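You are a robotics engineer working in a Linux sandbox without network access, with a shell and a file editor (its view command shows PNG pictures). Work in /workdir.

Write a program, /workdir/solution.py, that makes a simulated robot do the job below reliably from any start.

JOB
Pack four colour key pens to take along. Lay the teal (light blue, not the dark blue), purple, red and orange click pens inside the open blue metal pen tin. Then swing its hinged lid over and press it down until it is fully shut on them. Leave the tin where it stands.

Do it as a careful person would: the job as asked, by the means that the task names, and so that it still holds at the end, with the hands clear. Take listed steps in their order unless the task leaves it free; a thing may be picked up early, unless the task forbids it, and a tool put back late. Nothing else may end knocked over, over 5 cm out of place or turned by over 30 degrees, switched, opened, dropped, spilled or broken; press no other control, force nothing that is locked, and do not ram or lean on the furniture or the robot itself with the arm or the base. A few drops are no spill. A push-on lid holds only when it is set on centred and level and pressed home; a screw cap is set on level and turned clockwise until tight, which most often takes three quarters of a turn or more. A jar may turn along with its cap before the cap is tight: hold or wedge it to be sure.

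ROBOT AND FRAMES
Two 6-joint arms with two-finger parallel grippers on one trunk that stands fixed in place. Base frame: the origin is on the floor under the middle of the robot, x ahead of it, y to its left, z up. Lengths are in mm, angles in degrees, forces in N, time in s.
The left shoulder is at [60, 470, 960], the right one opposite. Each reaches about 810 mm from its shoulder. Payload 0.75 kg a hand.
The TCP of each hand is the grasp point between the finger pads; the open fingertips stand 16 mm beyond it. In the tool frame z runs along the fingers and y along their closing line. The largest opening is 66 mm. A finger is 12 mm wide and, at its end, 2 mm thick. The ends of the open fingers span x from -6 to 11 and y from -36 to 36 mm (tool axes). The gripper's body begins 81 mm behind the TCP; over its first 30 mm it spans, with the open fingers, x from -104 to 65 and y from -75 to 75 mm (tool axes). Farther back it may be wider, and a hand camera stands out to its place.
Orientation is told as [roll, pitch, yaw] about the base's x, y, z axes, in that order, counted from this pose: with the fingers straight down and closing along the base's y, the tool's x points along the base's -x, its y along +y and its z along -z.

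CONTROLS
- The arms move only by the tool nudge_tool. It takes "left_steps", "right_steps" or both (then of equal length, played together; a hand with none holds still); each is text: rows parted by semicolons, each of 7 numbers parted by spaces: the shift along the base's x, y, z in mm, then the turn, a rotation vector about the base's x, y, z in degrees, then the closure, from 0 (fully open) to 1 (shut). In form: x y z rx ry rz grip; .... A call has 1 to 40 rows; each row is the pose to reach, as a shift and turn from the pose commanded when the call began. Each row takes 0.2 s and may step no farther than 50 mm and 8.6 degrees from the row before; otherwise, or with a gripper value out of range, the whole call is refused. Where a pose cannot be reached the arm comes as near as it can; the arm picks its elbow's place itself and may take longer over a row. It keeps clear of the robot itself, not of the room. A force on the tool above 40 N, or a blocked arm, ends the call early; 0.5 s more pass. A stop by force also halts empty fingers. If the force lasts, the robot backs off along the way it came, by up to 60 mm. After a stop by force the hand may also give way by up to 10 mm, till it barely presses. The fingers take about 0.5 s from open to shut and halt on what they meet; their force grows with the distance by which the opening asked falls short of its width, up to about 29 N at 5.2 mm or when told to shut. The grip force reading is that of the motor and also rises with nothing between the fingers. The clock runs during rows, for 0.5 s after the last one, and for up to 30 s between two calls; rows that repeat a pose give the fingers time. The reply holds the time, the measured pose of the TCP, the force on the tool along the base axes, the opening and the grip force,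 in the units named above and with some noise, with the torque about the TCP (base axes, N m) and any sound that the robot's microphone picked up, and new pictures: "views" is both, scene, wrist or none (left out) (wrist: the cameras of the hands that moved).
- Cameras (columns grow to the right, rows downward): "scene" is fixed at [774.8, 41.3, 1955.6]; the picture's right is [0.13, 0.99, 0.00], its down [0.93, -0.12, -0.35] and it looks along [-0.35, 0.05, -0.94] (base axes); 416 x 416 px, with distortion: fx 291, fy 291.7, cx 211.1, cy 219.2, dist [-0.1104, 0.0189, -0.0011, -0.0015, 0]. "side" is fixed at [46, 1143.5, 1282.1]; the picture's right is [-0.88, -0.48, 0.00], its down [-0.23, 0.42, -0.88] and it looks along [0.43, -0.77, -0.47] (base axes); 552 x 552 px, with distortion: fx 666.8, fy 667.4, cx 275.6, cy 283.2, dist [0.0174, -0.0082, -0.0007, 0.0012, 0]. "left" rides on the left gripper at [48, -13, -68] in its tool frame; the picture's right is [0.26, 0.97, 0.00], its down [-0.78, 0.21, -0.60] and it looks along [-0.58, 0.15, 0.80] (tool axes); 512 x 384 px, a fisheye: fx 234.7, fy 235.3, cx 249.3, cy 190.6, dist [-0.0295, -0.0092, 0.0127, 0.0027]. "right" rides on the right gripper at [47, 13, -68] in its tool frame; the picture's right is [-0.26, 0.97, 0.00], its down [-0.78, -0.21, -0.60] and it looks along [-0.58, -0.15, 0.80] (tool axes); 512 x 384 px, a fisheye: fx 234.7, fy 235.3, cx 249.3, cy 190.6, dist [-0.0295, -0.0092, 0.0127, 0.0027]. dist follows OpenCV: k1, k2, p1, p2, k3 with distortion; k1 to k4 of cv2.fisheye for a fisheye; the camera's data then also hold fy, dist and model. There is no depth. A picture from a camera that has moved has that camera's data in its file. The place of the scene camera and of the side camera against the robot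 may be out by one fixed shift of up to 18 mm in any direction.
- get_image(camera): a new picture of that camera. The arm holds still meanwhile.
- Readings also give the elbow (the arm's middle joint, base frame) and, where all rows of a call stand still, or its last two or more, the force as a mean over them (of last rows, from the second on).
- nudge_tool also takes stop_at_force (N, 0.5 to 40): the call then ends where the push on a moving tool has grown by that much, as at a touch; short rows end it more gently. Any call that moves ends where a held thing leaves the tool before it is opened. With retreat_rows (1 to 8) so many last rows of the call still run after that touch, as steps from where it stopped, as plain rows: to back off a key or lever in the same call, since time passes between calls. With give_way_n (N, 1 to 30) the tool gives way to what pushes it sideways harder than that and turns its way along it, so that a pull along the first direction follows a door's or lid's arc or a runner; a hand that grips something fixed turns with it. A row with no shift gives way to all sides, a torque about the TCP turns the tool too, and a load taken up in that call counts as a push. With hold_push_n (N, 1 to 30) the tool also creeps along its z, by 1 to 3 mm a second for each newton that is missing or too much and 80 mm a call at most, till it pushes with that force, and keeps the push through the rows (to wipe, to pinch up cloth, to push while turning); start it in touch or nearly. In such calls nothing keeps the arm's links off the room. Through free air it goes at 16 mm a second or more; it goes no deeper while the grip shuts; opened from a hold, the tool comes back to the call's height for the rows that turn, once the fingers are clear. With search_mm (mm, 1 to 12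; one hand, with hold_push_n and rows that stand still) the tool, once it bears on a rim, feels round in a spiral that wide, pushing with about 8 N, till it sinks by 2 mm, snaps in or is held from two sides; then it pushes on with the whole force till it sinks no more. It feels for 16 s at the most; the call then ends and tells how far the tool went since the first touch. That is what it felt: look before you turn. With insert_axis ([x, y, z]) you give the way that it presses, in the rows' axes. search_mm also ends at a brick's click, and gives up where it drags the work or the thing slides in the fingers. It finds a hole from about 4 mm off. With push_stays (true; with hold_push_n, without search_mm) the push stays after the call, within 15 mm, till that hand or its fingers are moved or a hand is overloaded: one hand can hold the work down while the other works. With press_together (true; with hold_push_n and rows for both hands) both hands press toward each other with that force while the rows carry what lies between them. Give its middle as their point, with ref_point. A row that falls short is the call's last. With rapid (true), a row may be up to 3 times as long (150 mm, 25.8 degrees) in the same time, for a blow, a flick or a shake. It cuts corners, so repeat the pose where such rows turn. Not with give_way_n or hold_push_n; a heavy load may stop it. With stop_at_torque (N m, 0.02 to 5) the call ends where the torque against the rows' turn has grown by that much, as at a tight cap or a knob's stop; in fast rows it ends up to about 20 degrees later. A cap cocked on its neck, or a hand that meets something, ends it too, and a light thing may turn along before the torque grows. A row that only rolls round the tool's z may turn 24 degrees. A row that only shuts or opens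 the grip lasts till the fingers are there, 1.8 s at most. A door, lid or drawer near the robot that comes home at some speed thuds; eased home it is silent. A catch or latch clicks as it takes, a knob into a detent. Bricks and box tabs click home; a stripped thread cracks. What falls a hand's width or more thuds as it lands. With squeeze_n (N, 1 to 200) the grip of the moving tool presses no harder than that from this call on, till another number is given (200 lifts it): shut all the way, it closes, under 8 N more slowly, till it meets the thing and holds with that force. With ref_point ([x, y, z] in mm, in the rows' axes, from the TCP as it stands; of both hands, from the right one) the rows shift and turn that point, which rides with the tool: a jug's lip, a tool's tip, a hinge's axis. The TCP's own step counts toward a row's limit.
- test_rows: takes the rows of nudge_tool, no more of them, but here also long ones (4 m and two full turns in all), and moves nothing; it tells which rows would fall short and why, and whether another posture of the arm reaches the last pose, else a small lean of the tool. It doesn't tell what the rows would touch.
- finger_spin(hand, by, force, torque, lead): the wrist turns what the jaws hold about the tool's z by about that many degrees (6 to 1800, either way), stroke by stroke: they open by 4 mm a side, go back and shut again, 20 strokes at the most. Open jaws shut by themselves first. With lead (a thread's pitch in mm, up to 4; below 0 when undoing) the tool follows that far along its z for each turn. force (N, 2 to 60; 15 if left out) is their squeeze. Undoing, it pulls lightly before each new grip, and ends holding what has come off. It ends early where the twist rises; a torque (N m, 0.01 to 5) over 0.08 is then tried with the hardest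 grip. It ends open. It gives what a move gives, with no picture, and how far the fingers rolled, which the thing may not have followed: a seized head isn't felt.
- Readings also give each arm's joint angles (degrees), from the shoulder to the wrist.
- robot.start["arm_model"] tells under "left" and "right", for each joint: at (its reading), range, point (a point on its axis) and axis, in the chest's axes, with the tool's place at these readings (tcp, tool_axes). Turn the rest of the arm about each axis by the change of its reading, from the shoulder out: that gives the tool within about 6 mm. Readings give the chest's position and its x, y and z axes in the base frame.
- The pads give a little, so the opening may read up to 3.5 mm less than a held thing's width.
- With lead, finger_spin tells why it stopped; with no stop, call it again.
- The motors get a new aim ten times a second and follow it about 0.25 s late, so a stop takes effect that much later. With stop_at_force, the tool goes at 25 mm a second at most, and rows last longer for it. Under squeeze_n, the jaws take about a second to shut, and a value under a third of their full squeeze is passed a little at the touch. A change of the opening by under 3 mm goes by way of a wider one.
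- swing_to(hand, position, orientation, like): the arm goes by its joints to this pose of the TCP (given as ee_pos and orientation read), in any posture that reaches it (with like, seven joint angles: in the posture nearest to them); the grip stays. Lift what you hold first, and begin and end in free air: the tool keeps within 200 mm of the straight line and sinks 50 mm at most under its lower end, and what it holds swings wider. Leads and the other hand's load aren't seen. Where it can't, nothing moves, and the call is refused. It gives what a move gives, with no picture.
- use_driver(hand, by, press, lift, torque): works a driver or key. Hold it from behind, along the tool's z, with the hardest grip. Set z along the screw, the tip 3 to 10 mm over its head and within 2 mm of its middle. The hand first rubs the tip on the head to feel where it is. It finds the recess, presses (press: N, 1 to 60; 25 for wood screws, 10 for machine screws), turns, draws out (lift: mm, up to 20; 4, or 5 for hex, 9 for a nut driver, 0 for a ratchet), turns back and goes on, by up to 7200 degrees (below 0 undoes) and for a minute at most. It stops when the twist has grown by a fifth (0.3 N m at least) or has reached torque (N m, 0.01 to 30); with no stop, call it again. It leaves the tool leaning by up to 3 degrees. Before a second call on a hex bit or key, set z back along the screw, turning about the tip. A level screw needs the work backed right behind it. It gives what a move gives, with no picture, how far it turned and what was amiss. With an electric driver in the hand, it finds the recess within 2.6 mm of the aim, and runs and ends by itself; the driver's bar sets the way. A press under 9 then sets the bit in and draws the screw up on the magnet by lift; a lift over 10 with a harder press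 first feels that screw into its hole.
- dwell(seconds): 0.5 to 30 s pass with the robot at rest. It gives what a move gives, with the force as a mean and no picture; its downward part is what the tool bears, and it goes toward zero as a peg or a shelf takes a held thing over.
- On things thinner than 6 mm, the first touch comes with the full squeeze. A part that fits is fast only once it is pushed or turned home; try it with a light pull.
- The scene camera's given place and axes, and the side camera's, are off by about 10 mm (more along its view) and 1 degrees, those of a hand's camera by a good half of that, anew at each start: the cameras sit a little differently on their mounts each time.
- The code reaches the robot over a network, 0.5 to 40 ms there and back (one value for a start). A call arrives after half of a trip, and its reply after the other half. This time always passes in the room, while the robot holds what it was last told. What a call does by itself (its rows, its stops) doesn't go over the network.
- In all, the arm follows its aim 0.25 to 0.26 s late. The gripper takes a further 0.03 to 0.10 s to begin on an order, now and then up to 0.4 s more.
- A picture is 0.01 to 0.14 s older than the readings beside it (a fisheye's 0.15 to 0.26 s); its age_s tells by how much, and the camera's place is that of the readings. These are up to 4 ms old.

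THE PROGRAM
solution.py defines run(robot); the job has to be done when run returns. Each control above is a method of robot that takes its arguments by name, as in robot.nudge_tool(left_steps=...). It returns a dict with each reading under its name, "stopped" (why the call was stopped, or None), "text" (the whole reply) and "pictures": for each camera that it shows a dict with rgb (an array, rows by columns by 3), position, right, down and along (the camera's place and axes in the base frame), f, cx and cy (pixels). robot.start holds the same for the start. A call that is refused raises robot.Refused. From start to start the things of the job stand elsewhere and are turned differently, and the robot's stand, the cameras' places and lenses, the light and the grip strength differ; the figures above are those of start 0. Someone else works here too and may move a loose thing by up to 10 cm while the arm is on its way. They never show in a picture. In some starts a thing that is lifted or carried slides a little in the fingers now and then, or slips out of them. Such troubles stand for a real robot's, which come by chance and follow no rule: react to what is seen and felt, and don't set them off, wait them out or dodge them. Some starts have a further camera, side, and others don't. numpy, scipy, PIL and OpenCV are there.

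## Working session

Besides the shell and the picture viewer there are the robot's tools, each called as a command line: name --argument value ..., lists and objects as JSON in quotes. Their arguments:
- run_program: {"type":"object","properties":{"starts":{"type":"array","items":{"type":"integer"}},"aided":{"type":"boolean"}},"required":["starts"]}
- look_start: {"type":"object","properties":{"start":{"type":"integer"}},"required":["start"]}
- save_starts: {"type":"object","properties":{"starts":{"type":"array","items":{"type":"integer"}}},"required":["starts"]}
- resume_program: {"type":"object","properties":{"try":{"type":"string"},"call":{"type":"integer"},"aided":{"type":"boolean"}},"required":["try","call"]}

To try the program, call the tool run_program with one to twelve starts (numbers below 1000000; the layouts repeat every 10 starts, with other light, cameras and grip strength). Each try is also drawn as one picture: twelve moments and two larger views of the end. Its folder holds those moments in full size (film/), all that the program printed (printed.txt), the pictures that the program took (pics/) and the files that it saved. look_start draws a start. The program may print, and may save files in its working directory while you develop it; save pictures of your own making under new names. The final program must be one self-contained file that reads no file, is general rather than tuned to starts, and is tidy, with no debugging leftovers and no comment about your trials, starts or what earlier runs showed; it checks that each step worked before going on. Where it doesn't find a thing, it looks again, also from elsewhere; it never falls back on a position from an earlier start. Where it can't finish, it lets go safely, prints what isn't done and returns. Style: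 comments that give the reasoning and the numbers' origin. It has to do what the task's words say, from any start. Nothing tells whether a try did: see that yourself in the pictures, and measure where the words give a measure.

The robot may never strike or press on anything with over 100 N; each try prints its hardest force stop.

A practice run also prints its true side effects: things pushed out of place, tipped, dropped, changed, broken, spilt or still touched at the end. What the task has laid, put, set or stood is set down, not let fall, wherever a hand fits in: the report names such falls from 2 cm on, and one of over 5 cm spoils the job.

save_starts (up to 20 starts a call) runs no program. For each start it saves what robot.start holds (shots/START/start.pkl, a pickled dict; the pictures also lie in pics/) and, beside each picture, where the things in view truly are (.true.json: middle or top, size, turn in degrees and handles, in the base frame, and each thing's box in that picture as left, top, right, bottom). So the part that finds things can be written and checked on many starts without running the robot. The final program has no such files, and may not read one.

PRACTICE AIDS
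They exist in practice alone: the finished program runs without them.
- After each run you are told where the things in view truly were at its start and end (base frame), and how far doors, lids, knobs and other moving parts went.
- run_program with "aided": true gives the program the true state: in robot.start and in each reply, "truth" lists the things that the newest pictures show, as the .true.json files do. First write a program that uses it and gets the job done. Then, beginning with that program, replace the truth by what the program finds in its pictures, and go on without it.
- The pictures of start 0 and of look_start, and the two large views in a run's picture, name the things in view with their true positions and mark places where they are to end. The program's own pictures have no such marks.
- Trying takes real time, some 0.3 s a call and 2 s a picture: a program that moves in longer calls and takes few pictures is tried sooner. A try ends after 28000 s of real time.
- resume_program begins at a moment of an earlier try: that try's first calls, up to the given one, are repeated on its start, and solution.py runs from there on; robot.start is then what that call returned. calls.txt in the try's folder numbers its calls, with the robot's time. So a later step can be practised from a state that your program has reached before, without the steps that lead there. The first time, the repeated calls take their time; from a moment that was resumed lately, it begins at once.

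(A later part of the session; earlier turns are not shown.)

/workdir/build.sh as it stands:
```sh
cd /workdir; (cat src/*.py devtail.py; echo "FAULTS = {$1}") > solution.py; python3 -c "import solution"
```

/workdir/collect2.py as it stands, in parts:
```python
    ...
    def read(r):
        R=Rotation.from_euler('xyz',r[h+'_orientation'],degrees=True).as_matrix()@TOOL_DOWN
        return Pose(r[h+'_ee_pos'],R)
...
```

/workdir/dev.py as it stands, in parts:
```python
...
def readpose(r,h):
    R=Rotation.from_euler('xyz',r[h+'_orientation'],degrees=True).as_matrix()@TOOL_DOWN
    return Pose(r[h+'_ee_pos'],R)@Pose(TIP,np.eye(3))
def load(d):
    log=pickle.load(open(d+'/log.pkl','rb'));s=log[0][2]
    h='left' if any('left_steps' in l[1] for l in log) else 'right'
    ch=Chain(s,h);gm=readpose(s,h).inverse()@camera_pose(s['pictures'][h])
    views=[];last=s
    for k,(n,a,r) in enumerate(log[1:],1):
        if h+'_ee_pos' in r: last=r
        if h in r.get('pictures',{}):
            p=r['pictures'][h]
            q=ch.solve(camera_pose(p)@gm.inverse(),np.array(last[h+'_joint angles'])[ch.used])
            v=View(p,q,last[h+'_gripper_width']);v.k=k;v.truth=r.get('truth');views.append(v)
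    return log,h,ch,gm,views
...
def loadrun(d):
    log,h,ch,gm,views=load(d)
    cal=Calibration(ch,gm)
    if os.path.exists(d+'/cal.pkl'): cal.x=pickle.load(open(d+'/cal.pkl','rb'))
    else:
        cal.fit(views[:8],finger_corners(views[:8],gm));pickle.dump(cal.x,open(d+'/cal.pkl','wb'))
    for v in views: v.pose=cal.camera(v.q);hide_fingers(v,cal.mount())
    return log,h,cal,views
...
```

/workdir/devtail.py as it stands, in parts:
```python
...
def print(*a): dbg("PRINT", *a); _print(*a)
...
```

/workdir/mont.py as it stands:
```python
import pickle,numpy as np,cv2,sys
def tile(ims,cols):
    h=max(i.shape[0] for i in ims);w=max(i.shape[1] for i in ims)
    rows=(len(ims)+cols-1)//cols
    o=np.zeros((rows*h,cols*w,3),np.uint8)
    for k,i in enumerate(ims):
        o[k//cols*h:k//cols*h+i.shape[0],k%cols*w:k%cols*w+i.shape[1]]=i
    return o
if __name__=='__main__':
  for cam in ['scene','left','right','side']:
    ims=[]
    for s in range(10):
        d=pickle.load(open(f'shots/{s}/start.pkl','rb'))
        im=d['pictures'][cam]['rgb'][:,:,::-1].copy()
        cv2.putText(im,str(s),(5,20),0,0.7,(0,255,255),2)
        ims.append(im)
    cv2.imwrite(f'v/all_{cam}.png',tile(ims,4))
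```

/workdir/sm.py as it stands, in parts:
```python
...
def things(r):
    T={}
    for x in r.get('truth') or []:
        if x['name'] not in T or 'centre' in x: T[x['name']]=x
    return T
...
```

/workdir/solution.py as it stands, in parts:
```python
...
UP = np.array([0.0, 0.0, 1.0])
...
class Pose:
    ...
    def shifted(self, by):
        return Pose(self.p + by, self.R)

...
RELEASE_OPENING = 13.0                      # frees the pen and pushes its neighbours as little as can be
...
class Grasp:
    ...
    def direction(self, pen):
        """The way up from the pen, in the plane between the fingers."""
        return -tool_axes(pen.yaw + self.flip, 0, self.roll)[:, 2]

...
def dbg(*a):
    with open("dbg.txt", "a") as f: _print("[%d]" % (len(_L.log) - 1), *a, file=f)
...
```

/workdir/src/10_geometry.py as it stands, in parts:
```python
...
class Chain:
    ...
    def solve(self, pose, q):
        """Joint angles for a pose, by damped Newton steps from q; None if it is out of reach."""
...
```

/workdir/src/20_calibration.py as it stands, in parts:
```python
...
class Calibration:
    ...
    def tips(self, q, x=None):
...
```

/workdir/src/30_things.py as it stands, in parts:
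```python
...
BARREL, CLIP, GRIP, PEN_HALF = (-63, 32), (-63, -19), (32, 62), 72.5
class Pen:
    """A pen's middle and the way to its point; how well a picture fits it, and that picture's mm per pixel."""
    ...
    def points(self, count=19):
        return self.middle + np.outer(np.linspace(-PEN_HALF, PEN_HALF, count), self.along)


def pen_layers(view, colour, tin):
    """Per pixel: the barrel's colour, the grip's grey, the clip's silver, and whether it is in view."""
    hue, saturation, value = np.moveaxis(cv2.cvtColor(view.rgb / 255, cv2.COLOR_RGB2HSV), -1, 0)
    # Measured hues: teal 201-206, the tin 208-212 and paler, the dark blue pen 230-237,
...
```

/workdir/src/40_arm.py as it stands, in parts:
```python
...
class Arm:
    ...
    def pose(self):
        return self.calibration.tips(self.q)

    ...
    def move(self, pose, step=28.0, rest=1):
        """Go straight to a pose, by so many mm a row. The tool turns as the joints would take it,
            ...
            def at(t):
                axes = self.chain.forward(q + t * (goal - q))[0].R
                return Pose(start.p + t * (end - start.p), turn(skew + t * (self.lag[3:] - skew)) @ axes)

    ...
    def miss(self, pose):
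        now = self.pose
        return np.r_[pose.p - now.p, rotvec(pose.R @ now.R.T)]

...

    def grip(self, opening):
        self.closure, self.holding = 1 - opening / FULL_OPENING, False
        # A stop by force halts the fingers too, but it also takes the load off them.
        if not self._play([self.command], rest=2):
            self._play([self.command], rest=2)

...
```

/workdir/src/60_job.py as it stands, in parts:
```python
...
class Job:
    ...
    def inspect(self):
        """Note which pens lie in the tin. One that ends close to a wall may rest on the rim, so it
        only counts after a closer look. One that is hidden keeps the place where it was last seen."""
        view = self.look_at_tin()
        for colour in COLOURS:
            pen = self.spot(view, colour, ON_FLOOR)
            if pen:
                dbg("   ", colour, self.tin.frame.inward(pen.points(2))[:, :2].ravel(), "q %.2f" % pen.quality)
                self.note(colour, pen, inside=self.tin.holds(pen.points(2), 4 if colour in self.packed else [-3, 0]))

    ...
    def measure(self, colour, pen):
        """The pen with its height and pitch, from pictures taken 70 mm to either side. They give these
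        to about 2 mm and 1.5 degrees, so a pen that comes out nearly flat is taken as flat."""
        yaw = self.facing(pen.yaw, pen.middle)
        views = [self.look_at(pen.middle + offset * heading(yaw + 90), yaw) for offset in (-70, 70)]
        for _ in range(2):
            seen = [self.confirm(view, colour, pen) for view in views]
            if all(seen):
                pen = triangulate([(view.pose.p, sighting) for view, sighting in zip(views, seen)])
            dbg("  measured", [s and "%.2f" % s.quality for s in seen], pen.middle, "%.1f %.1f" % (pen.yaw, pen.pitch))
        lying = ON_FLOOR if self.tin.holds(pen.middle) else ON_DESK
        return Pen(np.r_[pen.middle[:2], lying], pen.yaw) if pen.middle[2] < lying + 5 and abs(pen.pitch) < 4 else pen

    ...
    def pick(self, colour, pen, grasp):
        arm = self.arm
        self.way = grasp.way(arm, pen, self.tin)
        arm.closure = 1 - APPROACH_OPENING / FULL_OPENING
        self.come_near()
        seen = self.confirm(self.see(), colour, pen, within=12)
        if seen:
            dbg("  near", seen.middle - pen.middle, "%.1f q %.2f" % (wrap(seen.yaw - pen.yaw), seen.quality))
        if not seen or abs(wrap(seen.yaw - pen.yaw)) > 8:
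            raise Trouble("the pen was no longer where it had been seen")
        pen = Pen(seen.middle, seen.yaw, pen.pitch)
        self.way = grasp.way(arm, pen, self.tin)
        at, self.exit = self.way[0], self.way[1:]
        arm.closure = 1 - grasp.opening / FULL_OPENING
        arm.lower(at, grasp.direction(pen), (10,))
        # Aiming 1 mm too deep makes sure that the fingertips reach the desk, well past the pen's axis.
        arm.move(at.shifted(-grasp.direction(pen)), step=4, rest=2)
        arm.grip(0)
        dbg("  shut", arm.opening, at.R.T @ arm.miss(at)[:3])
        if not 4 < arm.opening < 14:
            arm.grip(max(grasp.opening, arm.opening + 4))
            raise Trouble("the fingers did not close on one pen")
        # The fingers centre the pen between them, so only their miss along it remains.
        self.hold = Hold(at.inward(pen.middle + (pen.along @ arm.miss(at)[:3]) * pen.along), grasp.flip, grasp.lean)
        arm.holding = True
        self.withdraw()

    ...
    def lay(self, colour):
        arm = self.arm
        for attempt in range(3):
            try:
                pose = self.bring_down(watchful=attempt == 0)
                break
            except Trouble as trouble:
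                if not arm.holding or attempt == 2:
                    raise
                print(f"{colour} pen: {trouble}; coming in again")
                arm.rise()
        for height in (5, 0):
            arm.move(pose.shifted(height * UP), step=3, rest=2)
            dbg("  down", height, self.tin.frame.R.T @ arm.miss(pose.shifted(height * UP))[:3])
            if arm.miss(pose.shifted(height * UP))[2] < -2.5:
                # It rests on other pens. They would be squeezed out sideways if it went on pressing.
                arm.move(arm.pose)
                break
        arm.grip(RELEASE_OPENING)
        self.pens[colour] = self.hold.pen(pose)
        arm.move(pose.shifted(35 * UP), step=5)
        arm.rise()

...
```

```bash
cd /workdir && for s in 220 221; do echo == $s; grep -v "  tin \[\|desk within\|down\|lane" runs/023_start$s/dbg.txt | cut -c1-150 | sed -n '3,42p'; done
```

```text
== 220
[27]     teal [108.  284.1 -33.5 316. ] q 0.90
[27]     purple [ 158.9 -113.6   16.5 -140.7] q 0.83
[27]     red [ -4.2  71.3 -48.4 209.4] q 0.61
[30] teal [314.6 696.9 765. ] q 0.84 [3, 180, 0, 0, 30.0, 0.0] cost 0.0
[35]   near [ 0.1  0.1 -0. ] -0.3 q 0.96
[38]   shut 8.8 [-0.  -0.3 -1.3]
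[40] FAULT drop
[41]    [sound] 41 heard: thud
[42] PRINT teal pen: the pen left the fingers
[45]     teal [103.9 284.1 -37.1 318.2] q 0.94
[45]     purple [ 158.3 -112.7   16.1 -140.7] q 0.82
[54]   measured ['0.96', '0.97'] [312.4 694.4 763.4] -134.9 4.0
[54]   measured ['0.98', '0.97'] [312.4 694.4 763.4] -134.9 4.1
[54] teal [312.4 694.4 763.4] q 1.00 [3, 180, 0, 0, 30.0, 0.0] cost 0.0
[59]   near [ 0.4  1.  -0. ] -0.5 q 1.00
[62]   shut 8.8 [-0.9  0.9 -0.2]
[82]     teal [ 71.    8.8 -73.8  14.7] q 0.99
[82]     purple [ 158.1 -113.4   15.8 -141.3] q 0.84
[85] purple [710.3 510.5 765. ] q 0.99 [13, 0, 14, 16, 30.0, 0.0] cost 2.3
[91]   near [-0.6 -2.4 -0. ] -0.0 q 0.99
[94]   shut 8.5 [-0.9 -2.7 -1. ]
[99] FAULT drop
[100]    [sound] 100 heard: thud
[101] PRINT purple pen: the pen left the fingers
[105]     teal [ 70.5   9.4 -74.3   2.4] q 0.99
[105]     purple [-48.9  23.9  96.1  24.2] q 1.00
[114]   measured ['0.99', '0.99'] [545.4 535.7 770.7] 57.8 0.2
[114]   measured ['1.00', '1.00'] [545.2 535.2 770.7] 57.8 0.2
[117]     teal [ 70.5   9.4 -74.3   2.3] q 0.99
[117]     purple [-49.2  23.9  95.8  24.2] q 1.00
[120] red [421.2 555.7 765. ] q 0.99 [3, 180, -7, 0, 30.0, 0.3] cost 0.4
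[125]   near [ 2.8 -0.3  0. ] -0.3 q 0.99
[128]   shut 8.7 [3.1 0.1 0.1]
[148]     teal [ 70.   15.  -75.   14.2] q 0.99
[148]     purple [-49.3  24.9  95.7  24.6] q 0.99
[148]     red [ 70.7  -5.1 -74.3  -4.9] q 0.96
[151] orange [626.7 329.4 765. ] q 0.99 [3, 0, -7, 0, 30.0, 0.0] cost 0.1
[156]   near [ 1.7 -0.5  0. ] -0.2 q 0.97
[159]   shut 8.8 [ 1.1  2.1 -1.3]
[161] FAULT slide 26
== 221
[27]     teal [ -12.6 -233.4 -144.8 -173.8] q 0.88
[27]     purple [-139.1  178.5  -47.5  290.8] q 0.63
[27]     red [  29.9 -110.3   62.2 -251.7] q 0.91
[27]     orange [155.  158.8  36.6  75.1] q 0.73
[30] teal [ 688.  -470.2  765. ] q 0.99 [-7, 180, 7, -12, 30.0, 0.0] cost 1.3
[36]   near [-1.8  1.8  0. ] 0.0 q 0.99
[39]   shut 8.4 [ 0.3 -1.5 -0.6]
[41] FAULT drop
[42]    [sound] 42 heard: thud
[43] PRINT teal pen: the pen left the fingers
[46]     teal [ -14.2 -236.3 -147.8 -179.9] q 0.95
[46]     purple [-140.2  179.4  -46.9  290.4] q 0.68
[46]     red [  29.4 -110.6   62.2 -251.8] q 0.88
[46]     orange [155.1 158.5  36.6  75. ] q 0.73
[55]   measured ['0.99', '0.99'] [ 691.2 -467.3  767.6] -59.5 -1.2
[55]   measured ['0.99', '0.99'] [ 691.9 -467.4  766.2] -59.3 -1.5
[55] teal [ 691.9 -467.4  765. ] q 1.00 [3, 0, -14, 12, 30.0, 0.0] cost 1.3
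[60]   near [ 1.7 -1.5 -0. ] -0.5 q 0.95
[63]   shut 8.8 [ 2.7 -2.   1.2]
[83]     teal [ 75.5  23.5 -69.5  20.7] q 0.99
[83]     red [  30.2 -110.2   62.5 -251.5] q 0.87
[83]     orange [159.3 160.5  39.8  78.4] q 0.62
[86] purple [ 430.1 -829.5  765. ] q 0.99 [3, 180, 0, 0, 30.0, 0.0] cost 0.0
[91]   near [1.5 0.4 0. ] -0.2 q 0.95
[94]   shut 8.8 [-0.5 -1.3 -1.6]
[99] FAULT drop
[100]    [sound] 100 heard: thud
[101] PRINT purple pen: the pen left the fingers
[104]     teal [ 76.1  25.7 -68.9  25.3] q 0.99
[104]     purple [-79.3  15.3  65.6   8.9] q 0.99
[104]     red [  29.8 -110.6   61.6 -252.1] q 0.84
[104]     orange [156.2 156.8  35.5  76.5] q 0.70
[107] red [ 571.5 -411.4  765. ] q 1.00 [3, 0, 0, 0, 30.0, 0.0] cost 0.0
[112]   near [ 0.6  2.  -0. ] -0.4 q 0.98
[115]   shut 8.5 [-1.6 -0.8 -0.7]
[135]     teal [ 75.2  30.6 -69.8  28.8] q 0.99
[135]     purple [-80.3  14.   64.7  11.3] q 0.94
[135]     red [ 75.9  -0.4 -69.   -4.4] q 0.99
[135]     orange [161.1 156.2  39.2  77.7] q 0.61
[138] orange [ 349.9 -617.3  765. ] q 0.97 [-7, 0, -7, 0, 30.0, 0.3] cost 0.6
```

```bash
cd /workdir && cat > t20.py <<'EOF'
from dev import *
from sm import things
for d,k0,c in (('runs/023_start224',145,'orange'),('runs/023_start227',153,'red')):
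    log,h,cal,views=loadrun(d)
    for k in range(k0-7,k0+4):
        n,a,r=log[k]
        if h+'_ee_pos' not in r: continue
        rp=readpose(r,h);q=cal.chain.solve(rp,np.array(r[h+'_joint angles'])[cal.chain.used])
        print(k,n,cal.tips(q).p,'F',np.array(r[h+'_contact_force']),'op',r[h+'_gripper_width'],(r['stopped'] or '')[:200], a.get(h+'_steps','').split(';')[-1])
for d,k,c in (('runs/023_start224',216,'orange'),('runs/023_start227',184,'red'),('runs/023_start227',54,'teal'),('runs/023_start220',54,'teal')):
    log=pickle.load(open(d+'/log.pkl','rb'))
    print(things(log[k][2])[c+' click pen'])
EOF
python3 t20.py
```

```text
138 nudge_tool [ 236.3 -671.4  905.3] F [10.3 -9.6  0.3] op 30.0  -16.818 -0.750 -0.474 1.760 -5.207 0.729 0.545
139 nudge_tool [ 236.1 -669.4  820.8] F [-0.4  2.5  4.3] op 30.0  -0.208 1.303 -92.093 2.015 1.493 0.243 0.545
140 nudge_tool [ 236.2 -673.1  785.8] F [ 2.2 -1.4  7. ] op 30.0  0.337 -1.383 -35.877 -0.882 -0.117 0.279 0.545
141 dwell [ 236.1 -672.9  785.6] F [ 0.  -2.   6.3] op 30.0  
143 nudge_tool [ 236.1 -669.7  770.2] F [ 1.2 -3.3  6.4] op 30.0  1.371 2.721 -15.807 0.020 0.077 -0.259 0.545
144 nudge_tool [ 236.5 -669.8  759.6] F [-4.2  0.9 14.9] op 30.0  1.444 -0.740 -11.264 -0.048 0.010 -0.135 0.545
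145 nudge_tool [ 236.4 -668.8  759.7] F [-3.   2.1  5.2] op 8.7 stopped in row 1 (right hand): the force on the tool passed its limit at 40 N (the readings are from after the stop); the commanded pose is now the measured one 0.000 0.000 0.000 0.000 0.000 0.000 1.000
146 nudge_tool [ 236.5 -668.1  760.1] F [ 1.6 -0.2  2.5] op 8.7  0.000 0.000 0.000 0.000 0.000 0.000 1.000
147 nudge_tool [ 237.4 -672.3  785.9] F [  0.1   1.2 -11.6] op 8.7  4.984 -6.961 33.630 -2.684 -1.316 -0.176 1.000
148 nudge_tool [ 237.2 -672.1  900.5] F [  1.6  -0.7 -11.3] op 8.7  -4.721 3.658 115.143 -0.191 0.213 -0.340 1.000
146 nudge_tool [286.1 658.8 908.9] F [10.6  7.1 -0.2] op 29.8  -21.544 -5.906 -0.602 -2.523 -5.559 0.249 0.545
147 nudge_tool [285.1 658.5 822.5] F [2.3 1.4 6.6] op 29.8  -1.562 -0.195 -93.263 -1.370 2.034 0.338 0.545
148 nudge_tool [281.9 659.4 784. ] F [0.9 0.6 6.3] op 29.8  -1.672 1.109 -37.868 0.484 0.597 0.205 0.545
149 dwell [281.8 659.3 783.8] F [1.3 1.3 5.2] op 29.8  
151 nudge_tool [284.1 658.  770.5] F [-0.9  1.6  5.8] op 29.8  3.532 -1.168 -14.248 -0.098 0.120 0.584 0.545
152 nudge_tool [285.6 657.5 760. ] F [-2.8 -2.6 15.1] op 29.2  1.364 0.161 -11.654 -0.052 -0.081 0.205 0.545
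153 nudge_tool [286.8 659.  760.1] F [ 2.3  1.7 -1.3] op 12.3 stopped in row 1 (left hand): the force on the tool passed its limit at 40 N (the readings are from after the stop); the commanded pose is now the measured one 0.000 0.000 0.000 0.000 0.000 -0.000 1.000
154 nudge_tool [286.7 658.8 760.1] F [ 1.6  0.3 -0.1] op 8.8  0.000 0.000 0.000 0.000 0.000 0.000 1.000
155 nudge_tool [288.7 658.3 785.3] F [ -0.2   0.5 -10.3] op 8.8  6.309 2.907 32.778 1.725 -1.126 0.200 1.000
156 nudge_tool [287.9 658.3 898.9] F [ 1.   1.6 -9.6] op 8.8  -3.556 -4.575 115.933 -0.350 -0.166 -0.465 1.000
{'name': 'orange click pen', 'centre': [408.0, -541.0, 777.0], 'size': [134.0, 10.0, 10.0], 'yaw': -55.0, 'tilt': 10, 'foot_top_z': [761.0, 792.0]}
{'name': 'red click pen', 'centre': [475.0, 541.0, 778.0], 'size': [134.0, 10.0, 10.0], 'yaw': -41.0, 'tilt': 10, 'foot_top_z': [762.0, 794.0]}
{'name': 'teal click pen', 'centre': [424.0, 813.0, 765.0], 'size': [134.0, 10.0, 10.0], 'yaw': -177.0, 'tilt': 0, 'foot_top_z': [760.0, 770.0]}
{'name': 'teal click pen', 'centre': [314.0, 691.0, 765.0], 'size': [134.0, 10.0, 10.0], 'yaw': -135.0, 'tilt': 3, 'foot_top_z': [760.0, 770.0]}
```

```bash
cd /workdir && grep -c "stop\]" runs/0{12,13,14,15,16,17,18,19,20,21,22,23}*/dbg.txt | grep -v ":0"; cat > t21.py <<'EOF'
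from dev import *
rows=[]
for d in sorted(glob.glob('runs/01[5-9]*')+glob.glob('runs/02*')):
    if not os.path.exists(d+'/cal.pkl'): continue
    log=pickle.load(open(d+'/log.pkl','rb'));s=log[0][2]
    h='left' if any('left_steps' in l[1] for l in log) else 'right'
    for k in range(3,len(log)-1):
        n,a,r=log[k]
        st=a.get(h+'_steps','')
        if st and st.split(';')[0].replace('-','').startswith('0.000 0.000 0.000 0.000 0.000 0.000 1.000') and log[k-1][2].get(h+'_gripper_width',0)>13 and log[k-2][0]=='nudge_tool':
            p=np.array(r[h+'_ee_pos']);rad=np.hypot(p[0]-60,abs(p[1])-470)
            f0,f1,f2=(np.array(log[j][2][h+'_contact_force']) for j in (k-2,k-1,k))
            dp=p-np.array(log[k-1][2][h+'_ee_pos'])
            rows.append((rad,f1[2]-f0[2],np.linalg.norm(f2),bool(r['stopped']),*dp,r[h+'_gripper_width']))
rows=np.array(sorted(rows));print(len(rows))
for lo,hi in ((200,320),(320,400),(400,500),(500,600),(600,800)):
    R=rows[(rows[:,0]>=lo)&(rows[:,0]<hi)]
    print(lo,hi,len(R),'press',np.percentile(R[:,1],[10,50,90,100]),'F after',np.percentile(R[:,2],[50,100]),'stops',R[:,3].sum(),'dz',np.percentile(R[:,6],[0,50,100]),'dxy',np.percentile(np.hypot(R[:,4],R[:,5]),[50,100]))
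EOF
python3 t21.py
```

```text
runs/023_start224/dbg.txt:1
runs/023_start227/dbg.txt:1
111
200 320 7 press [3.2 5.3 8.8 9.3] F after [12.1 18.8] stops 2.0 dz [-0.5 -0.1  0. ] dxy [1.6 3.2]
320 400 21 press [0.4 2.3 7.  8.7] F after [11.3 16.6] stops 0.0 dz [-0.6 -0.2  0.1] dxy [0.4 2.8]
400 500 13 press [-0.9  0.   3.6  6.9] F after [ 9.4 16.4] stops 0.0 dz [-0.8 -0.3  0. ] dxy [0.7 2.9]
500 600 39 press [-0.1  1.2  3.3  4.6] F after [ 9.7 26.4] stops 0.0 dz [-1.4 -0.2  0.3] dxy [1.1 3.2]
600 800 31 press [0.4 2.3 4.5 6.6] F after [14.7 30.6] stops 0.0 dz [-3.  -1.1  0.2] dxy [1. 2.]grep: runs/012*/dbg.txt: No such file or directory
grep: runs/013*/dbg.txt: No such file or directory
grep: runs/014*/dbg.txt: No such file or directory
grep: runs/015*/dbg.txt: No such file or directory
grep: runs/016*/dbg.txt: No such file or directory
grep: runs/019*/dbg.txt: No such file or directory
grep: runs/020*/dbg.txt: No such file or directory
```

```bash
cd /workdir && python3 - <<'EOF'
p='src/40_arm.py';s=open(p).read()
s=s.replace('''    def grip(self, opening):''','''    def touch_down(self, pose, give):
        """The last millimetres of a descent; returns whether something holds the hand up by more than
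        the given amount. The command then comes back to where the hand is, which takes its load off."""
        self.move(pose, step=3.5, rest=2)
        resting = self.miss(pose)[2] < -give
        if resting:
            self.move(self.pose)
        return resting

    def grip(self, opening):''')
open(p,'w').write(s)

p='src/30_things.py';s=open(p).read()
s=s.replace('''        return self.middle + np.outer(np.linspace(-PEN_HALF, PEN_HALF, count), self.along)
''','''        return self.middle + np.outer(np.linspace(-PEN_HALF, PEN_HALF, count), self.along)

    def reversed(self):
        """The pen with its barrel in the same place and its grip at the other end."""
        return Pen(self.middle + sum(BARREL) * self.along, self.yaw + 180, -self.pitch, self.quality, self.pixel)
''')
open(p,'w').write(s)

p='src/60_job.py';s=open(p).read()
s=s.replace('''        arm.move(at.shifted(-grasp.direction(pen)), step=4, rest=2)
''','''        arm.touch_down(at.shifted(-grasp.direction(pen)), give=0.5)
''')
a=s.index('        for height in (5, 0):');b=s.index('        arm.grip(RELEASE_OPENING)\n        self.pens[colour]')
s=s[:a]+'''        # Where it comes to rest on other pens, more pressing would squeeze them out sideways.
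        if not arm.touch_down(pose.shifted(5 * UP), give=2.5):
            arm.touch_down(pose, give=2.5)
        dbg("  down", self.tin.frame.R.T @ arm.miss(pose)[:3])
'''+s[b:]
s=s.replace('''            if pen:
                dbg("   ", colour''','''            if pen and colour in self.packed and pen.along @ self.pens[colour].along < -0.8:
                # It has no room to turn round: its grip is covered, and a dark wall has passed for it.
                pen = pen.reversed()
            if pen:
                dbg("   ", colour''')
s=s.replace('''They give these
        to about 2 mm and 1.5 degrees, so a pen that comes out nearly flat is taken as flat."""''','''They give these
        to about 2 mm and 5 degrees. An end on the rim lifts the middle by 8 mm; with less, it lies flat."""''')
s=s.replace("if pen.middle[2] < lying + 5 and abs(pen.pitch) < 4 else pen","if pen.middle[2] < lying + 4.5 else pen")
open(p,'w').write(s)
EOF
sh build.sh "1:'moved', 2:'lost', 3:'tinmoved', 5:'cross'" && tail -1 solution.py
```

```text
FAULTS = {1:'moved', 2:'lost', 3:'tinmoved', 5:'cross'}
```

run_program --starts '[223,228,229,234]' --aided true

```text
start 223: the program ran to its end; ended at 348 s after 207 calls; force stops 0; side effects: none; picture: runs/024_start223/film.png
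truly, at the start (base frame, mm): teal click pen middle [301.0, 931.0, 765.0], turned 138.0 degrees; pen tin top [477.0, 540.0, 764.0], turned 46.0 degrees; purple click pen middle [701.0, 586.0, 765.0], turned 54.0 degrees; orange click pen middle [619.0, 416.0, 765.0], turned 11.0 degrees; red click pen middle [436.0, 815.0, 765.0], turned -11.0 degrees; pen tin lid middle [437.0, 580.0, 821.0], turned to 115.0 degrees (shut 0.0, open 115.0); pen tin middle [477.0, 540.0, 772.0], turned 46.0 degrees; orange pen clip middle [575.0, 407.0, 772.0], turned to -0.0 degrees (shut 0.0, open 9.0)
truly, at the end (base frame, mm): teal click pen middle [463.0, 555.0, 769.0], turned 49.0 degrees; pen tin top [477.0, 540.0, 764.0], turned 46.0 degrees; purple click pen middle [478.0, 530.0, 769.0], turned -128.0 degrees; orange click pen middle [476.0, 545.0, 769.0], turned 52.0 degrees; red click pen middle [494.0, 524.0, 769.0], turned 46.0 degrees; pen tin lid middle [478.0, 539.0, 786.0], turned to -0.0 degrees (shut 0.0, open 115.0); purple pen clip middle [511.0, 562.0, 766.0], turned to -0.0 degrees (shut 0.0, open 9.0); pen tin middle [477.0, 540.0, 772.0], turned 46.0 degrees; orange pen clip middle [443.0, 514.0, 766.0], turned to -0.0 degrees (shut 0.0, open 9.0); lime green click pen middle [592.0, 686.0, 765.0], turned -34.0 degrees; blue pen clip middle [560.0, 720.0, 769.0], turned to -0.0 degrees (shut 0.0, open 9.0); blue click pen middle [599.0, 698.0, 765.0], turned -37.0 degrees; green pen clip middle [547.0, 843.0, 769.0], turned to -0.0 degrees (shut 0.0, open 9.0); brown click pen middle [578.0, 860.0, 765.0], turned 47.0 degrees; green click pen middle [572.0, 881.0, 765.0], turned 49.0 degrees; right table drawer middle [749.0, 424.0, 670.0], slid to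 0.0 (shut 0.0, open 300.0)
truly, parts that move: pen tin lid turns from 0 (shut) to 115 (open) degrees: 115 at the start, -0 to 115 on the way, -0 at the end; orange pen clip turns from 0 (shut) to 9 (open) degrees: -0 at the start, -0 to -0 on the way, -0 at the end; purple pen clip turns from 0 (shut) to 9 (open) degrees: -0 at the start, -0 to -0 on the way, -0 at the end; blue pen clip turns from 0 (shut) to 9 (open) degrees: -0 at the start, -0 to -0 on the way, -0 at the end; green pen clip turns from 0 (shut) to 9 (open) degrees: -0 at the start, -0 to -0 on the way, -0 at the end; right table drawer slides from 0 (shut) to 300 (open) mm: 0 at the start, 0 to 0 on the way, 0 at the end; red pen clip turns from 0 (shut) to 9 (open) degrees: -0 at the start, -0 to -0 on the way, -0 at the end; teal pen clip turns from 0 (shut) to 9 (open) degrees: -0 at the start, -0 to -0 on the way, -0 at the end
teal pen: the pen was no longer where it had been seen
purple pen: the tin was no longer where it had been seen; coming in again
The four pens lie in the tin, and its lid is shut.
real 707 s cpu 46 s calls 208

start 228: the program ran to its end; ended at 345 s after 205 calls; force stops 0; side effects: none; picture: runs/024_start228/film.png
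truly, at the start (base frame, mm): teal click pen middle [395.0, 751.0, 765.0], turned 126.0 degrees; pen tin top [462.0, 544.0, 764.0], turned -139.0 degrees; purple click pen middle [695.0, 463.0, 765.0], turned -31.0 degrees; orange click pen middle [681.0, 364.0, 765.0], turned 104.0 degrees; red click pen middle [289.0, 717.0, 765.0], turned 120.0 degrees; pen tin lid middle [499.0, 502.0, 821.0], turned to 115.0 degrees (shut 0.0, open 115.0); pen tin middle [462.0, 544.0, 772.0], turned -139.0 degrees; red pen clip middle [311.0, 678.0, 772.0], turned to -0.0 degrees (shut 0.0, open 9.0); teal pen clip middle [422.0, 715.0, 772.0], turned to -0.0 degrees (shut 0.0, open 9.0); purple pen clip middle [657.0, 486.0, 772.0], turned to -0.0 degrees (shut 0.0, open 9.0); blue pen clip middle [560.0, 720.0, 769.0], turned to -0.0 degrees (shut 0.0, open 9.0); lime green click pen middle [592.0, 686.0, 765.0], turned -34.0 degrees
truly, at the end (base frame, mm): teal click pen middle [482.0, 525.0, 769.0], turned 40.0 degrees; pen tin top [462.0, 544.0, 764.0], turned -138.0 degrees; purple click pen middle [471.0, 537.0, 769.0], turned 42.0 degrees; orange click pen middle [462.0, 537.0, 779.0], turned -123.0 degrees; red click pen middle [463.0, 548.0, 769.0], turned 41.0 degrees; pen tin lid middle [461.0, 545.0, 786.0], turned to -0.0 degrees (shut 0.0, open 115.0); orange pen clip middle [481.0, 578.0, 775.0], turned to -0.0 degrees (shut 0.0, open 9.0); orange pen button middle [497.0, 590.0, 779.0], slid to -0.0 (shut 0.0, open 8.0); pen tin middle [462.0, 544.0, 772.0], turned -138.0 degrees; purple pen clip middle [433.0, 513.0, 769.0], turned to -0.0 degrees (shut 0.0, open 9.0); lime green click pen middle [592.0, 686.0, 765.0], turned -34.0 degrees; blue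 pen clip middle [560.0, 720.0, 769.0], turned to -0.0 degrees (shut 0.0, open 9.0); blue click pen middle [599.0, 698.0, 765.0], turned -37.0 degrees; green pen clip middle [547.0, 843.0, 769.0], turned to -0.0 degrees (shut 0.0, open 9.0); brown click pen middle [578.0, 860.0, 765.0], turned 47.0 degrees; green click pen middle [572.0, 881.0, 765.0], turned 49.0 degrees
truly, parts that move: pen tin lid turns from 0 (shut) to 115 (open) degrees: 115 at the start, -0 to 115 on the way, -0 at the end; red pen clip turns from 0 (shut) to 9 (open) degrees: -0 at the start, -0 to -0 on the way, -0 at the end; teal pen clip turns from 0 (shut) to 9 (open) degrees: -0 at the start, -0 to -0 on the way, -0 at the end; purple pen clip turns from 0 (shut) to 9 (open) degrees: -0 at the start, -0 to -0 on the way, -0 at the end; blue pen clip turns from 0 (shut) to 9 (open) degrees: -0 at the start, -0 to -0 on the way, -0 at the end; orange pen clip turns from 0 (shut) to 9 (open) degrees: -0 at the start, -0 to -0 on the way, -0 at the end; orange pen button slides from 0 (shut) to 8 (open) mm: -0 at the start, -0 to -0 on the way, -0 at the end; green pen clip turns from 0 (shut) to 9 (open) degrees: -0 at the start, -0 to -0 on the way, -0 at the end
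teal pen: the pen was no longer where it had been seen
purple pen: the tin was no longer where it had been seen; coming in again
The four pens lie in the tin, and its lid is shut.
real 685 s cpu 44 s calls 206

start 229: the program ran to its end; ended at 359 s after 213 calls; force stops 0; side effects: none; picture: runs/024_start229/film.png
truly, at the start (base frame, mm): teal click pen middle [709.0, -536.0, 765.0], turned -157.0 degrees; pen tin top [495.0, -636.0, 764.0], turned 45.0 degrees; purple click pen middle [315.0, -774.0, 765.0], turned 43.0 degrees; orange click pen middle [369.0, -862.0, 765.0], turned 26.0 degrees; red click pen middle [503.0, -496.0, 765.0], turned 53.0 degrees; pen tin lid middle [455.0, -597.0, 821.0], turned to 115.0 degrees (shut 0.0, open 115.0); red pen clip middle [476.0, -532.0, 772.0], turned to -0.0 degrees (shut 0.0, open 9.0); red pen button middle [465.0, -547.0, 765.0], slid to -0.0 (shut 0.0, open 8.0); pen tin middle [495.0, -636.0, 772.0], turned 45.0 degrees
truly, at the end (base frame, mm): teal click pen middle [476.0, -627.0, 769.0], turned -136.0 degrees; pen tin top [497.0, -637.0, 764.0], turned 45.0 degrees; purple click pen middle [509.0, -660.0, 769.0], turned -137.0 degrees; orange click pen middle [493.0, -626.0, 779.0], turned 58.0 degrees; red click pen middle [492.0, -630.0, 769.0], turned -138.0 degrees; pen tin lid middle [498.0, -638.0, 786.0], turned to -0.0 degrees (shut 0.0, open 115.0); pen tin middle [497.0, -637.0, 772.0], turned 45.0 degrees; purple pen clip middle [537.0, -624.0, 766.0], turned to -0.0 degrees (shut 0.0, open 9.0); red pen clip middle [520.0, -594.0, 770.0], turned to -0.0 degrees (shut 0.0, open 9.0); orange pen clip middle [470.0, -665.0, 772.0], turned to -0.0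 degrees (shut 0.0, open 9.0); teal pen clip middle [513.0, -600.0, 766.0], turned to -0.0 degrees (shut 0.0, open 9.0); red pen button middle [539.0, -587.0, 769.0], slid to -0.0 (shut 0.0, open 8.0); teal pen button middle [522.0, -582.0, 769.0], slid to -0.0 (shut 0.0, open 8.0); lime green pen button middle [580.0, -680.0, 765.0], slid to -0.0 (shut 0.0, open 8.0); blue pen clip middle [579.0, -701.0, 769.0], turned to -0.0 degrees (shut 0.0, open 9.0); lime green pen clip middle [576.0, -700.0, 765.0], turned to -0.0 degrees (shut 0.0, open 9.0)
truly, parts that move: pen tin lid turns from 0 (shut) to 115 (open) degrees: 115 at the start, -0 to 115 on the way, -0 at the end; red pen clip turns from 0 (shut) to 9 (open) degrees: -0 at the start, -0 to -0 on the way, -0 at the end; red pen button slides from 0 (shut) to 8 (open) mm: -0 at the start, -0 to -0 on the way, -0 at the end; lime green pen button slides from 0 (shut) to 8 (open) mm: -0 at the start, -0 to -0 on the way, -0 at the end; blue pen clip turns from 0 (shut) to 9 (open) degrees: -0 at the start, -0 to -0 on the way, -0 at the end; lime green pen clip turns from 0 (shut) to 9 (open) degrees: -0 at the start, -0 to -0 on the way, -0 at the end; brown pen clip turns from 0 (shut) to 9 (open) degrees: -0 at the start, -0 to -0 on the way, -0 at the end; green pen clip turns from 0 (shut) to 9 (open) degrees: -0 at the start, -0 to -0 on the way, -0 at the end
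teal pen: a pose was out of reach
The four pens lie in the tin, and its lid is shut.
real 707 s cpu 44 s calls 214

start 234: the program ran to its end; ended at 328 s after 196 calls; force stops 0; side effects: none; picture: runs/024_start234/film.png
truly, at the start (base frame, mm): teal click pen middle [699.0, -451.0, 765.0], turned -117.0 degrees; pen tin top [421.0, -562.0, 764.0], turned 126.0 degrees; purple click pen middle [415.0, -861.0, 765.0], turned -172.0 degrees; orange click pen middle [236.0, -674.0, 765.0], turned 20.0 degrees; red click pen middle [614.0, -584.0, 765.0], turned 19.0 degrees; pen tin lid middle [375.0, -595.0, 821.0], turned to 115.0 degrees (shut 0.0, open 115.0); pen tin middle [421.0, -562.0, 772.0], turned 126.0 degrees; orange pen clip middle [194.0, -689.0, 772.0], turned to -0.0 degrees (shut 0.0, open 9.0); orange pen button middle [176.0, -696.0, 765.0], slid to -0.0 (shut 0.0, open 8.0)
truly, at the end (base frame, mm): teal click pen middle [412.0, -574.0, 769.0], turned -60.0 degrees; pen tin top [426.0, -558.0, 764.0], turned 124.0 degrees; purple click pen middle [444.0, -537.0, 769.0], turned 124.0 degrees; orange click pen middle [422.0, -561.0, 781.0], turned -39.0 degrees; red click pen middle [432.0, -553.0, 769.0], turned -56.0 degrees; pen tin lid middle [427.0, -557.0, 791.0], turned to 7.8 degrees (shut 0.0, open 115.0); orange pen clip middle [387.0, -533.0, 786.0], turned to -0.0 degrees (shut 0.0, open 9.0); pen tin middle [426.0, -558.0, 772.0], turned 124.0 degrees; purple pen clip middle [475.0, -571.0, 771.0], turned to -0.0 degrees (shut 0.0, open 9.0); orange pen button middle [373.0, -521.0, 778.0], slid to -0.0 (shut 0.0, open 8.0); blue pen clip middle [579.0, -701.0, 769.0], turned to -0.0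 degrees (shut 0.0, open 9.0); lime green click pen middle [545.0, -733.0, 765.0], turned -124.0 degrees; blue click pen middle [557.0, -741.0, 765.0], turned -127.0 degrees; green pen clip middle [702.0, -689.0, 769.0], turned to -0.0 degrees (shut 0.0, open 9.0); brown click pen middle [719.0, -719.0, 765.0], turned -43.0 degrees; green click pen middle [740.0, -713.0, 765.0], turned -41.0 degrees
truly, parts that move: pen tin lid turns from 0 (shut) to 115 (open) degrees: 115 at the start, 1.1 to 115 on the way, 7.8 at the end; orange pen clip turns from 0 (shut) to 9 (open) degrees: -0 at the start, -0 to -0 on the way, -0 at the end; orange pen button slides from 0 (shut) to 8 (open) mm: -0 at the start, -0 to -0 on the way, -0 at the end; blue pen clip turns from 0 (shut) to 9 (open) degrees: -0 at the start, -0 to -0 on the way, -0 at the end; purple pen clip turns from 0 (shut) to 9 (open) degrees: -0 at the start, -0 to -0 on the way, -0 at the end; green pen clip turns from 0 (shut) to 9 (open) degrees: -0 at the start, -0 to -0 on the way, -0 at the end; red pen clip turns from 0 (shut) to 9 (open) degrees: -0 at the start, -0 to -0 on the way, -0 at the end; tabbed bible pages turns from 0 (shut) to 180 (open) degrees: -0 at the start, -0 to -0 on the way, -0 at the end
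teal pen: a pose was out of reach
The four pens lie in the tin, and its lid is shut.
real 659 s cpu 43 s calls 197
```

```bash
cd /workdir && for s in 223 228 229 234; do echo == $s; grep -A8 "FAULT tin moved" runs/024_start$s/dbg.txt | cut -c1-150 | grep "desk\|down\|lane"; tail -16 runs/024_start$s/dbg.txt | cut -c1-150; done
```

```text
== 223
[100]   lane 2 15 (-11, 17) room -0.2
[105]   desk within 2833.4727
[112]   lane 2 15 (-11, 17) room -0.2
[119]   down [ 2.6 -1.5  1.2]
[168]   shut 8.6 [-1.4  1.  -1.2]
[170] FAULT cross
[173]   tin [-0.4  0.2 -0.2 -0.4] 0.97
[173]   lane -20 0 (-20, 20) room 5.9
[178]   desk within 144.5039
[183]   down [-2.8  1.6 -6.4]
[189]   tin [ 0.6 -0.2  0.2  0. ] 0.98
[189]     teal [-73.5  16.2  71.2  25. ] q 0.99
[189]     purple [ 70.    1.7 -73.8 -16.7] q 1.00
[189]     red [-74.5 -24.1  70.5 -23.3] q 1.00
[189]     orange [-70.6  -6.2  73.   13.9] q 1.00
[202]    [sound] 202 heard: click
[202]   press 1 [-1.4  2.  -1.5] True
[207]   tin [-0.6  0.8 -0.4  3. ] 0.97
[207] PRINT The four pens lie in the tin, and its lid is shut.
[207] PRINT real 707 s cpu 46 s calls 208
== 228
[97]   lane 5 15 (-12, 17) room -0.5
[102]   desk within 2197.3594
[109]   lane 5 15 (-12, 17) room -0.5
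[116]   down [-1.3  1.4  1.2]
[162]   near [ 0.2 -1.2 -0. ] -0.2 q 0.97
[166]   shut 8.8 [-0.5  1.1 -1. ]
[168] FAULT cross
[171]   tin [-0.2  0.   0.4  0. ] 0.98
[171]   lane -18 0 (-20, 20) room 1.8
[176]   desk within 62.164062
[181]   down [ 2.2 -2.1 -5.2]
[187]   tin [ 0.6  0.2 -0.4  0. ] 0.98
[187]     teal [ 73.   27.1 -72.   29. ] q 0.99
[187]     red [ 73.8  -7.3 -71.2  -8.7] q 0.80
[187]     orange [-70.9 -18.3  67.7  24.4] q 0.96
[200]    [sound] 200 heard: click
[200]   press 1 [-0.3  1.   0.7] True
[205]   tin [ 0.6 -0.4  0.2  0. ] 0.97
[205] PRINT The four pens lie in the tin, and its lid is shut.
[205] PRINT real 685 s cpu 44 s calls 206
== 229
[111]   lane -2 6 (-16, 18) room 0.2
[116]   desk within 1665.6133
[120]   down [ -0.7   3.6 -14.4]
[132]   desk within 0.0
[165] orange [ 371.6 -857.7  765. ] q 0.98 [3, 0, 0, 0, 30.0, 0.0] cost 0.0
[170]   near [0.1 0.5 0. ] -0.3 q 0.99
[174]   shut 8.6 [ 0.7 -1.3 -1.6]
[176] FAULT cross
[179]   tin [-0.2 -1.1 -0.2  0. ] 0.97
[179]   lane 20 0 (-20, 20) room 2.4
[184]   desk within 0.0
[189]   down [ 0.   1.  -4.4]
[195]   tin [-0.2  1.8  0.1 -0.4] 0.98
[195]     purple [ 68.8 -27.4 -76.1 -22.9] q 1.00
[195]     orange [-67.1 -19.7  71.4  23.3] q 0.94
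[208]    [sound] 208 heard: click
[208]   press 1 [-0.2  3.2 -0.8] True
[213]   tin [-0.4 -0.2  0.   1.4] 0.97
[213] PRINT The four pens lie in the tin, and its lid is shut.
[213] PRINT real 707 s cpu 44 s calls 214
== 234
[94]   lane 3 6 (-16, 18) room -0.3
[99]   desk within 1701.3086
[103]   down [ 1.5 -2.1 -8. ]
[157] FAULT cross
[160]   tin [0. 0. 0. 0.] 0.98
[160]   lane -8 0 (-20, 20) room 4.3
[165]   desk within 142.73047
[170]   down [-0.  -0.5 -5.1]
[176]   tin [ 0.  -1.4  0.   0. ] 0.98
[176]     teal [ 68.9  19.8 -76.   25.4] q 0.78
[176]     purple [-69.8 -26.1  75.2 -25.5] q 0.99
[176]     red [ 75.5   3.3 -69.3  -4.6] q 0.61
[176]     orange [ 69.3  26.9 -69.3 -15.6] q 0.93
[189]   press 1 [ 3.6  4.8 -6.3] False
[190]   press 4 [ 3.2  4.9 -4. ] False
[191]   press 8 [ 3.2  4.8 -2.1] False
[196]   tin [-0.9  0.   0.4  9.9] 0.96
[196] PRINT The four pens lie in the tin, and its lid is shut.
[196] PRINT real 659 s cpu 43 s calls 197
```

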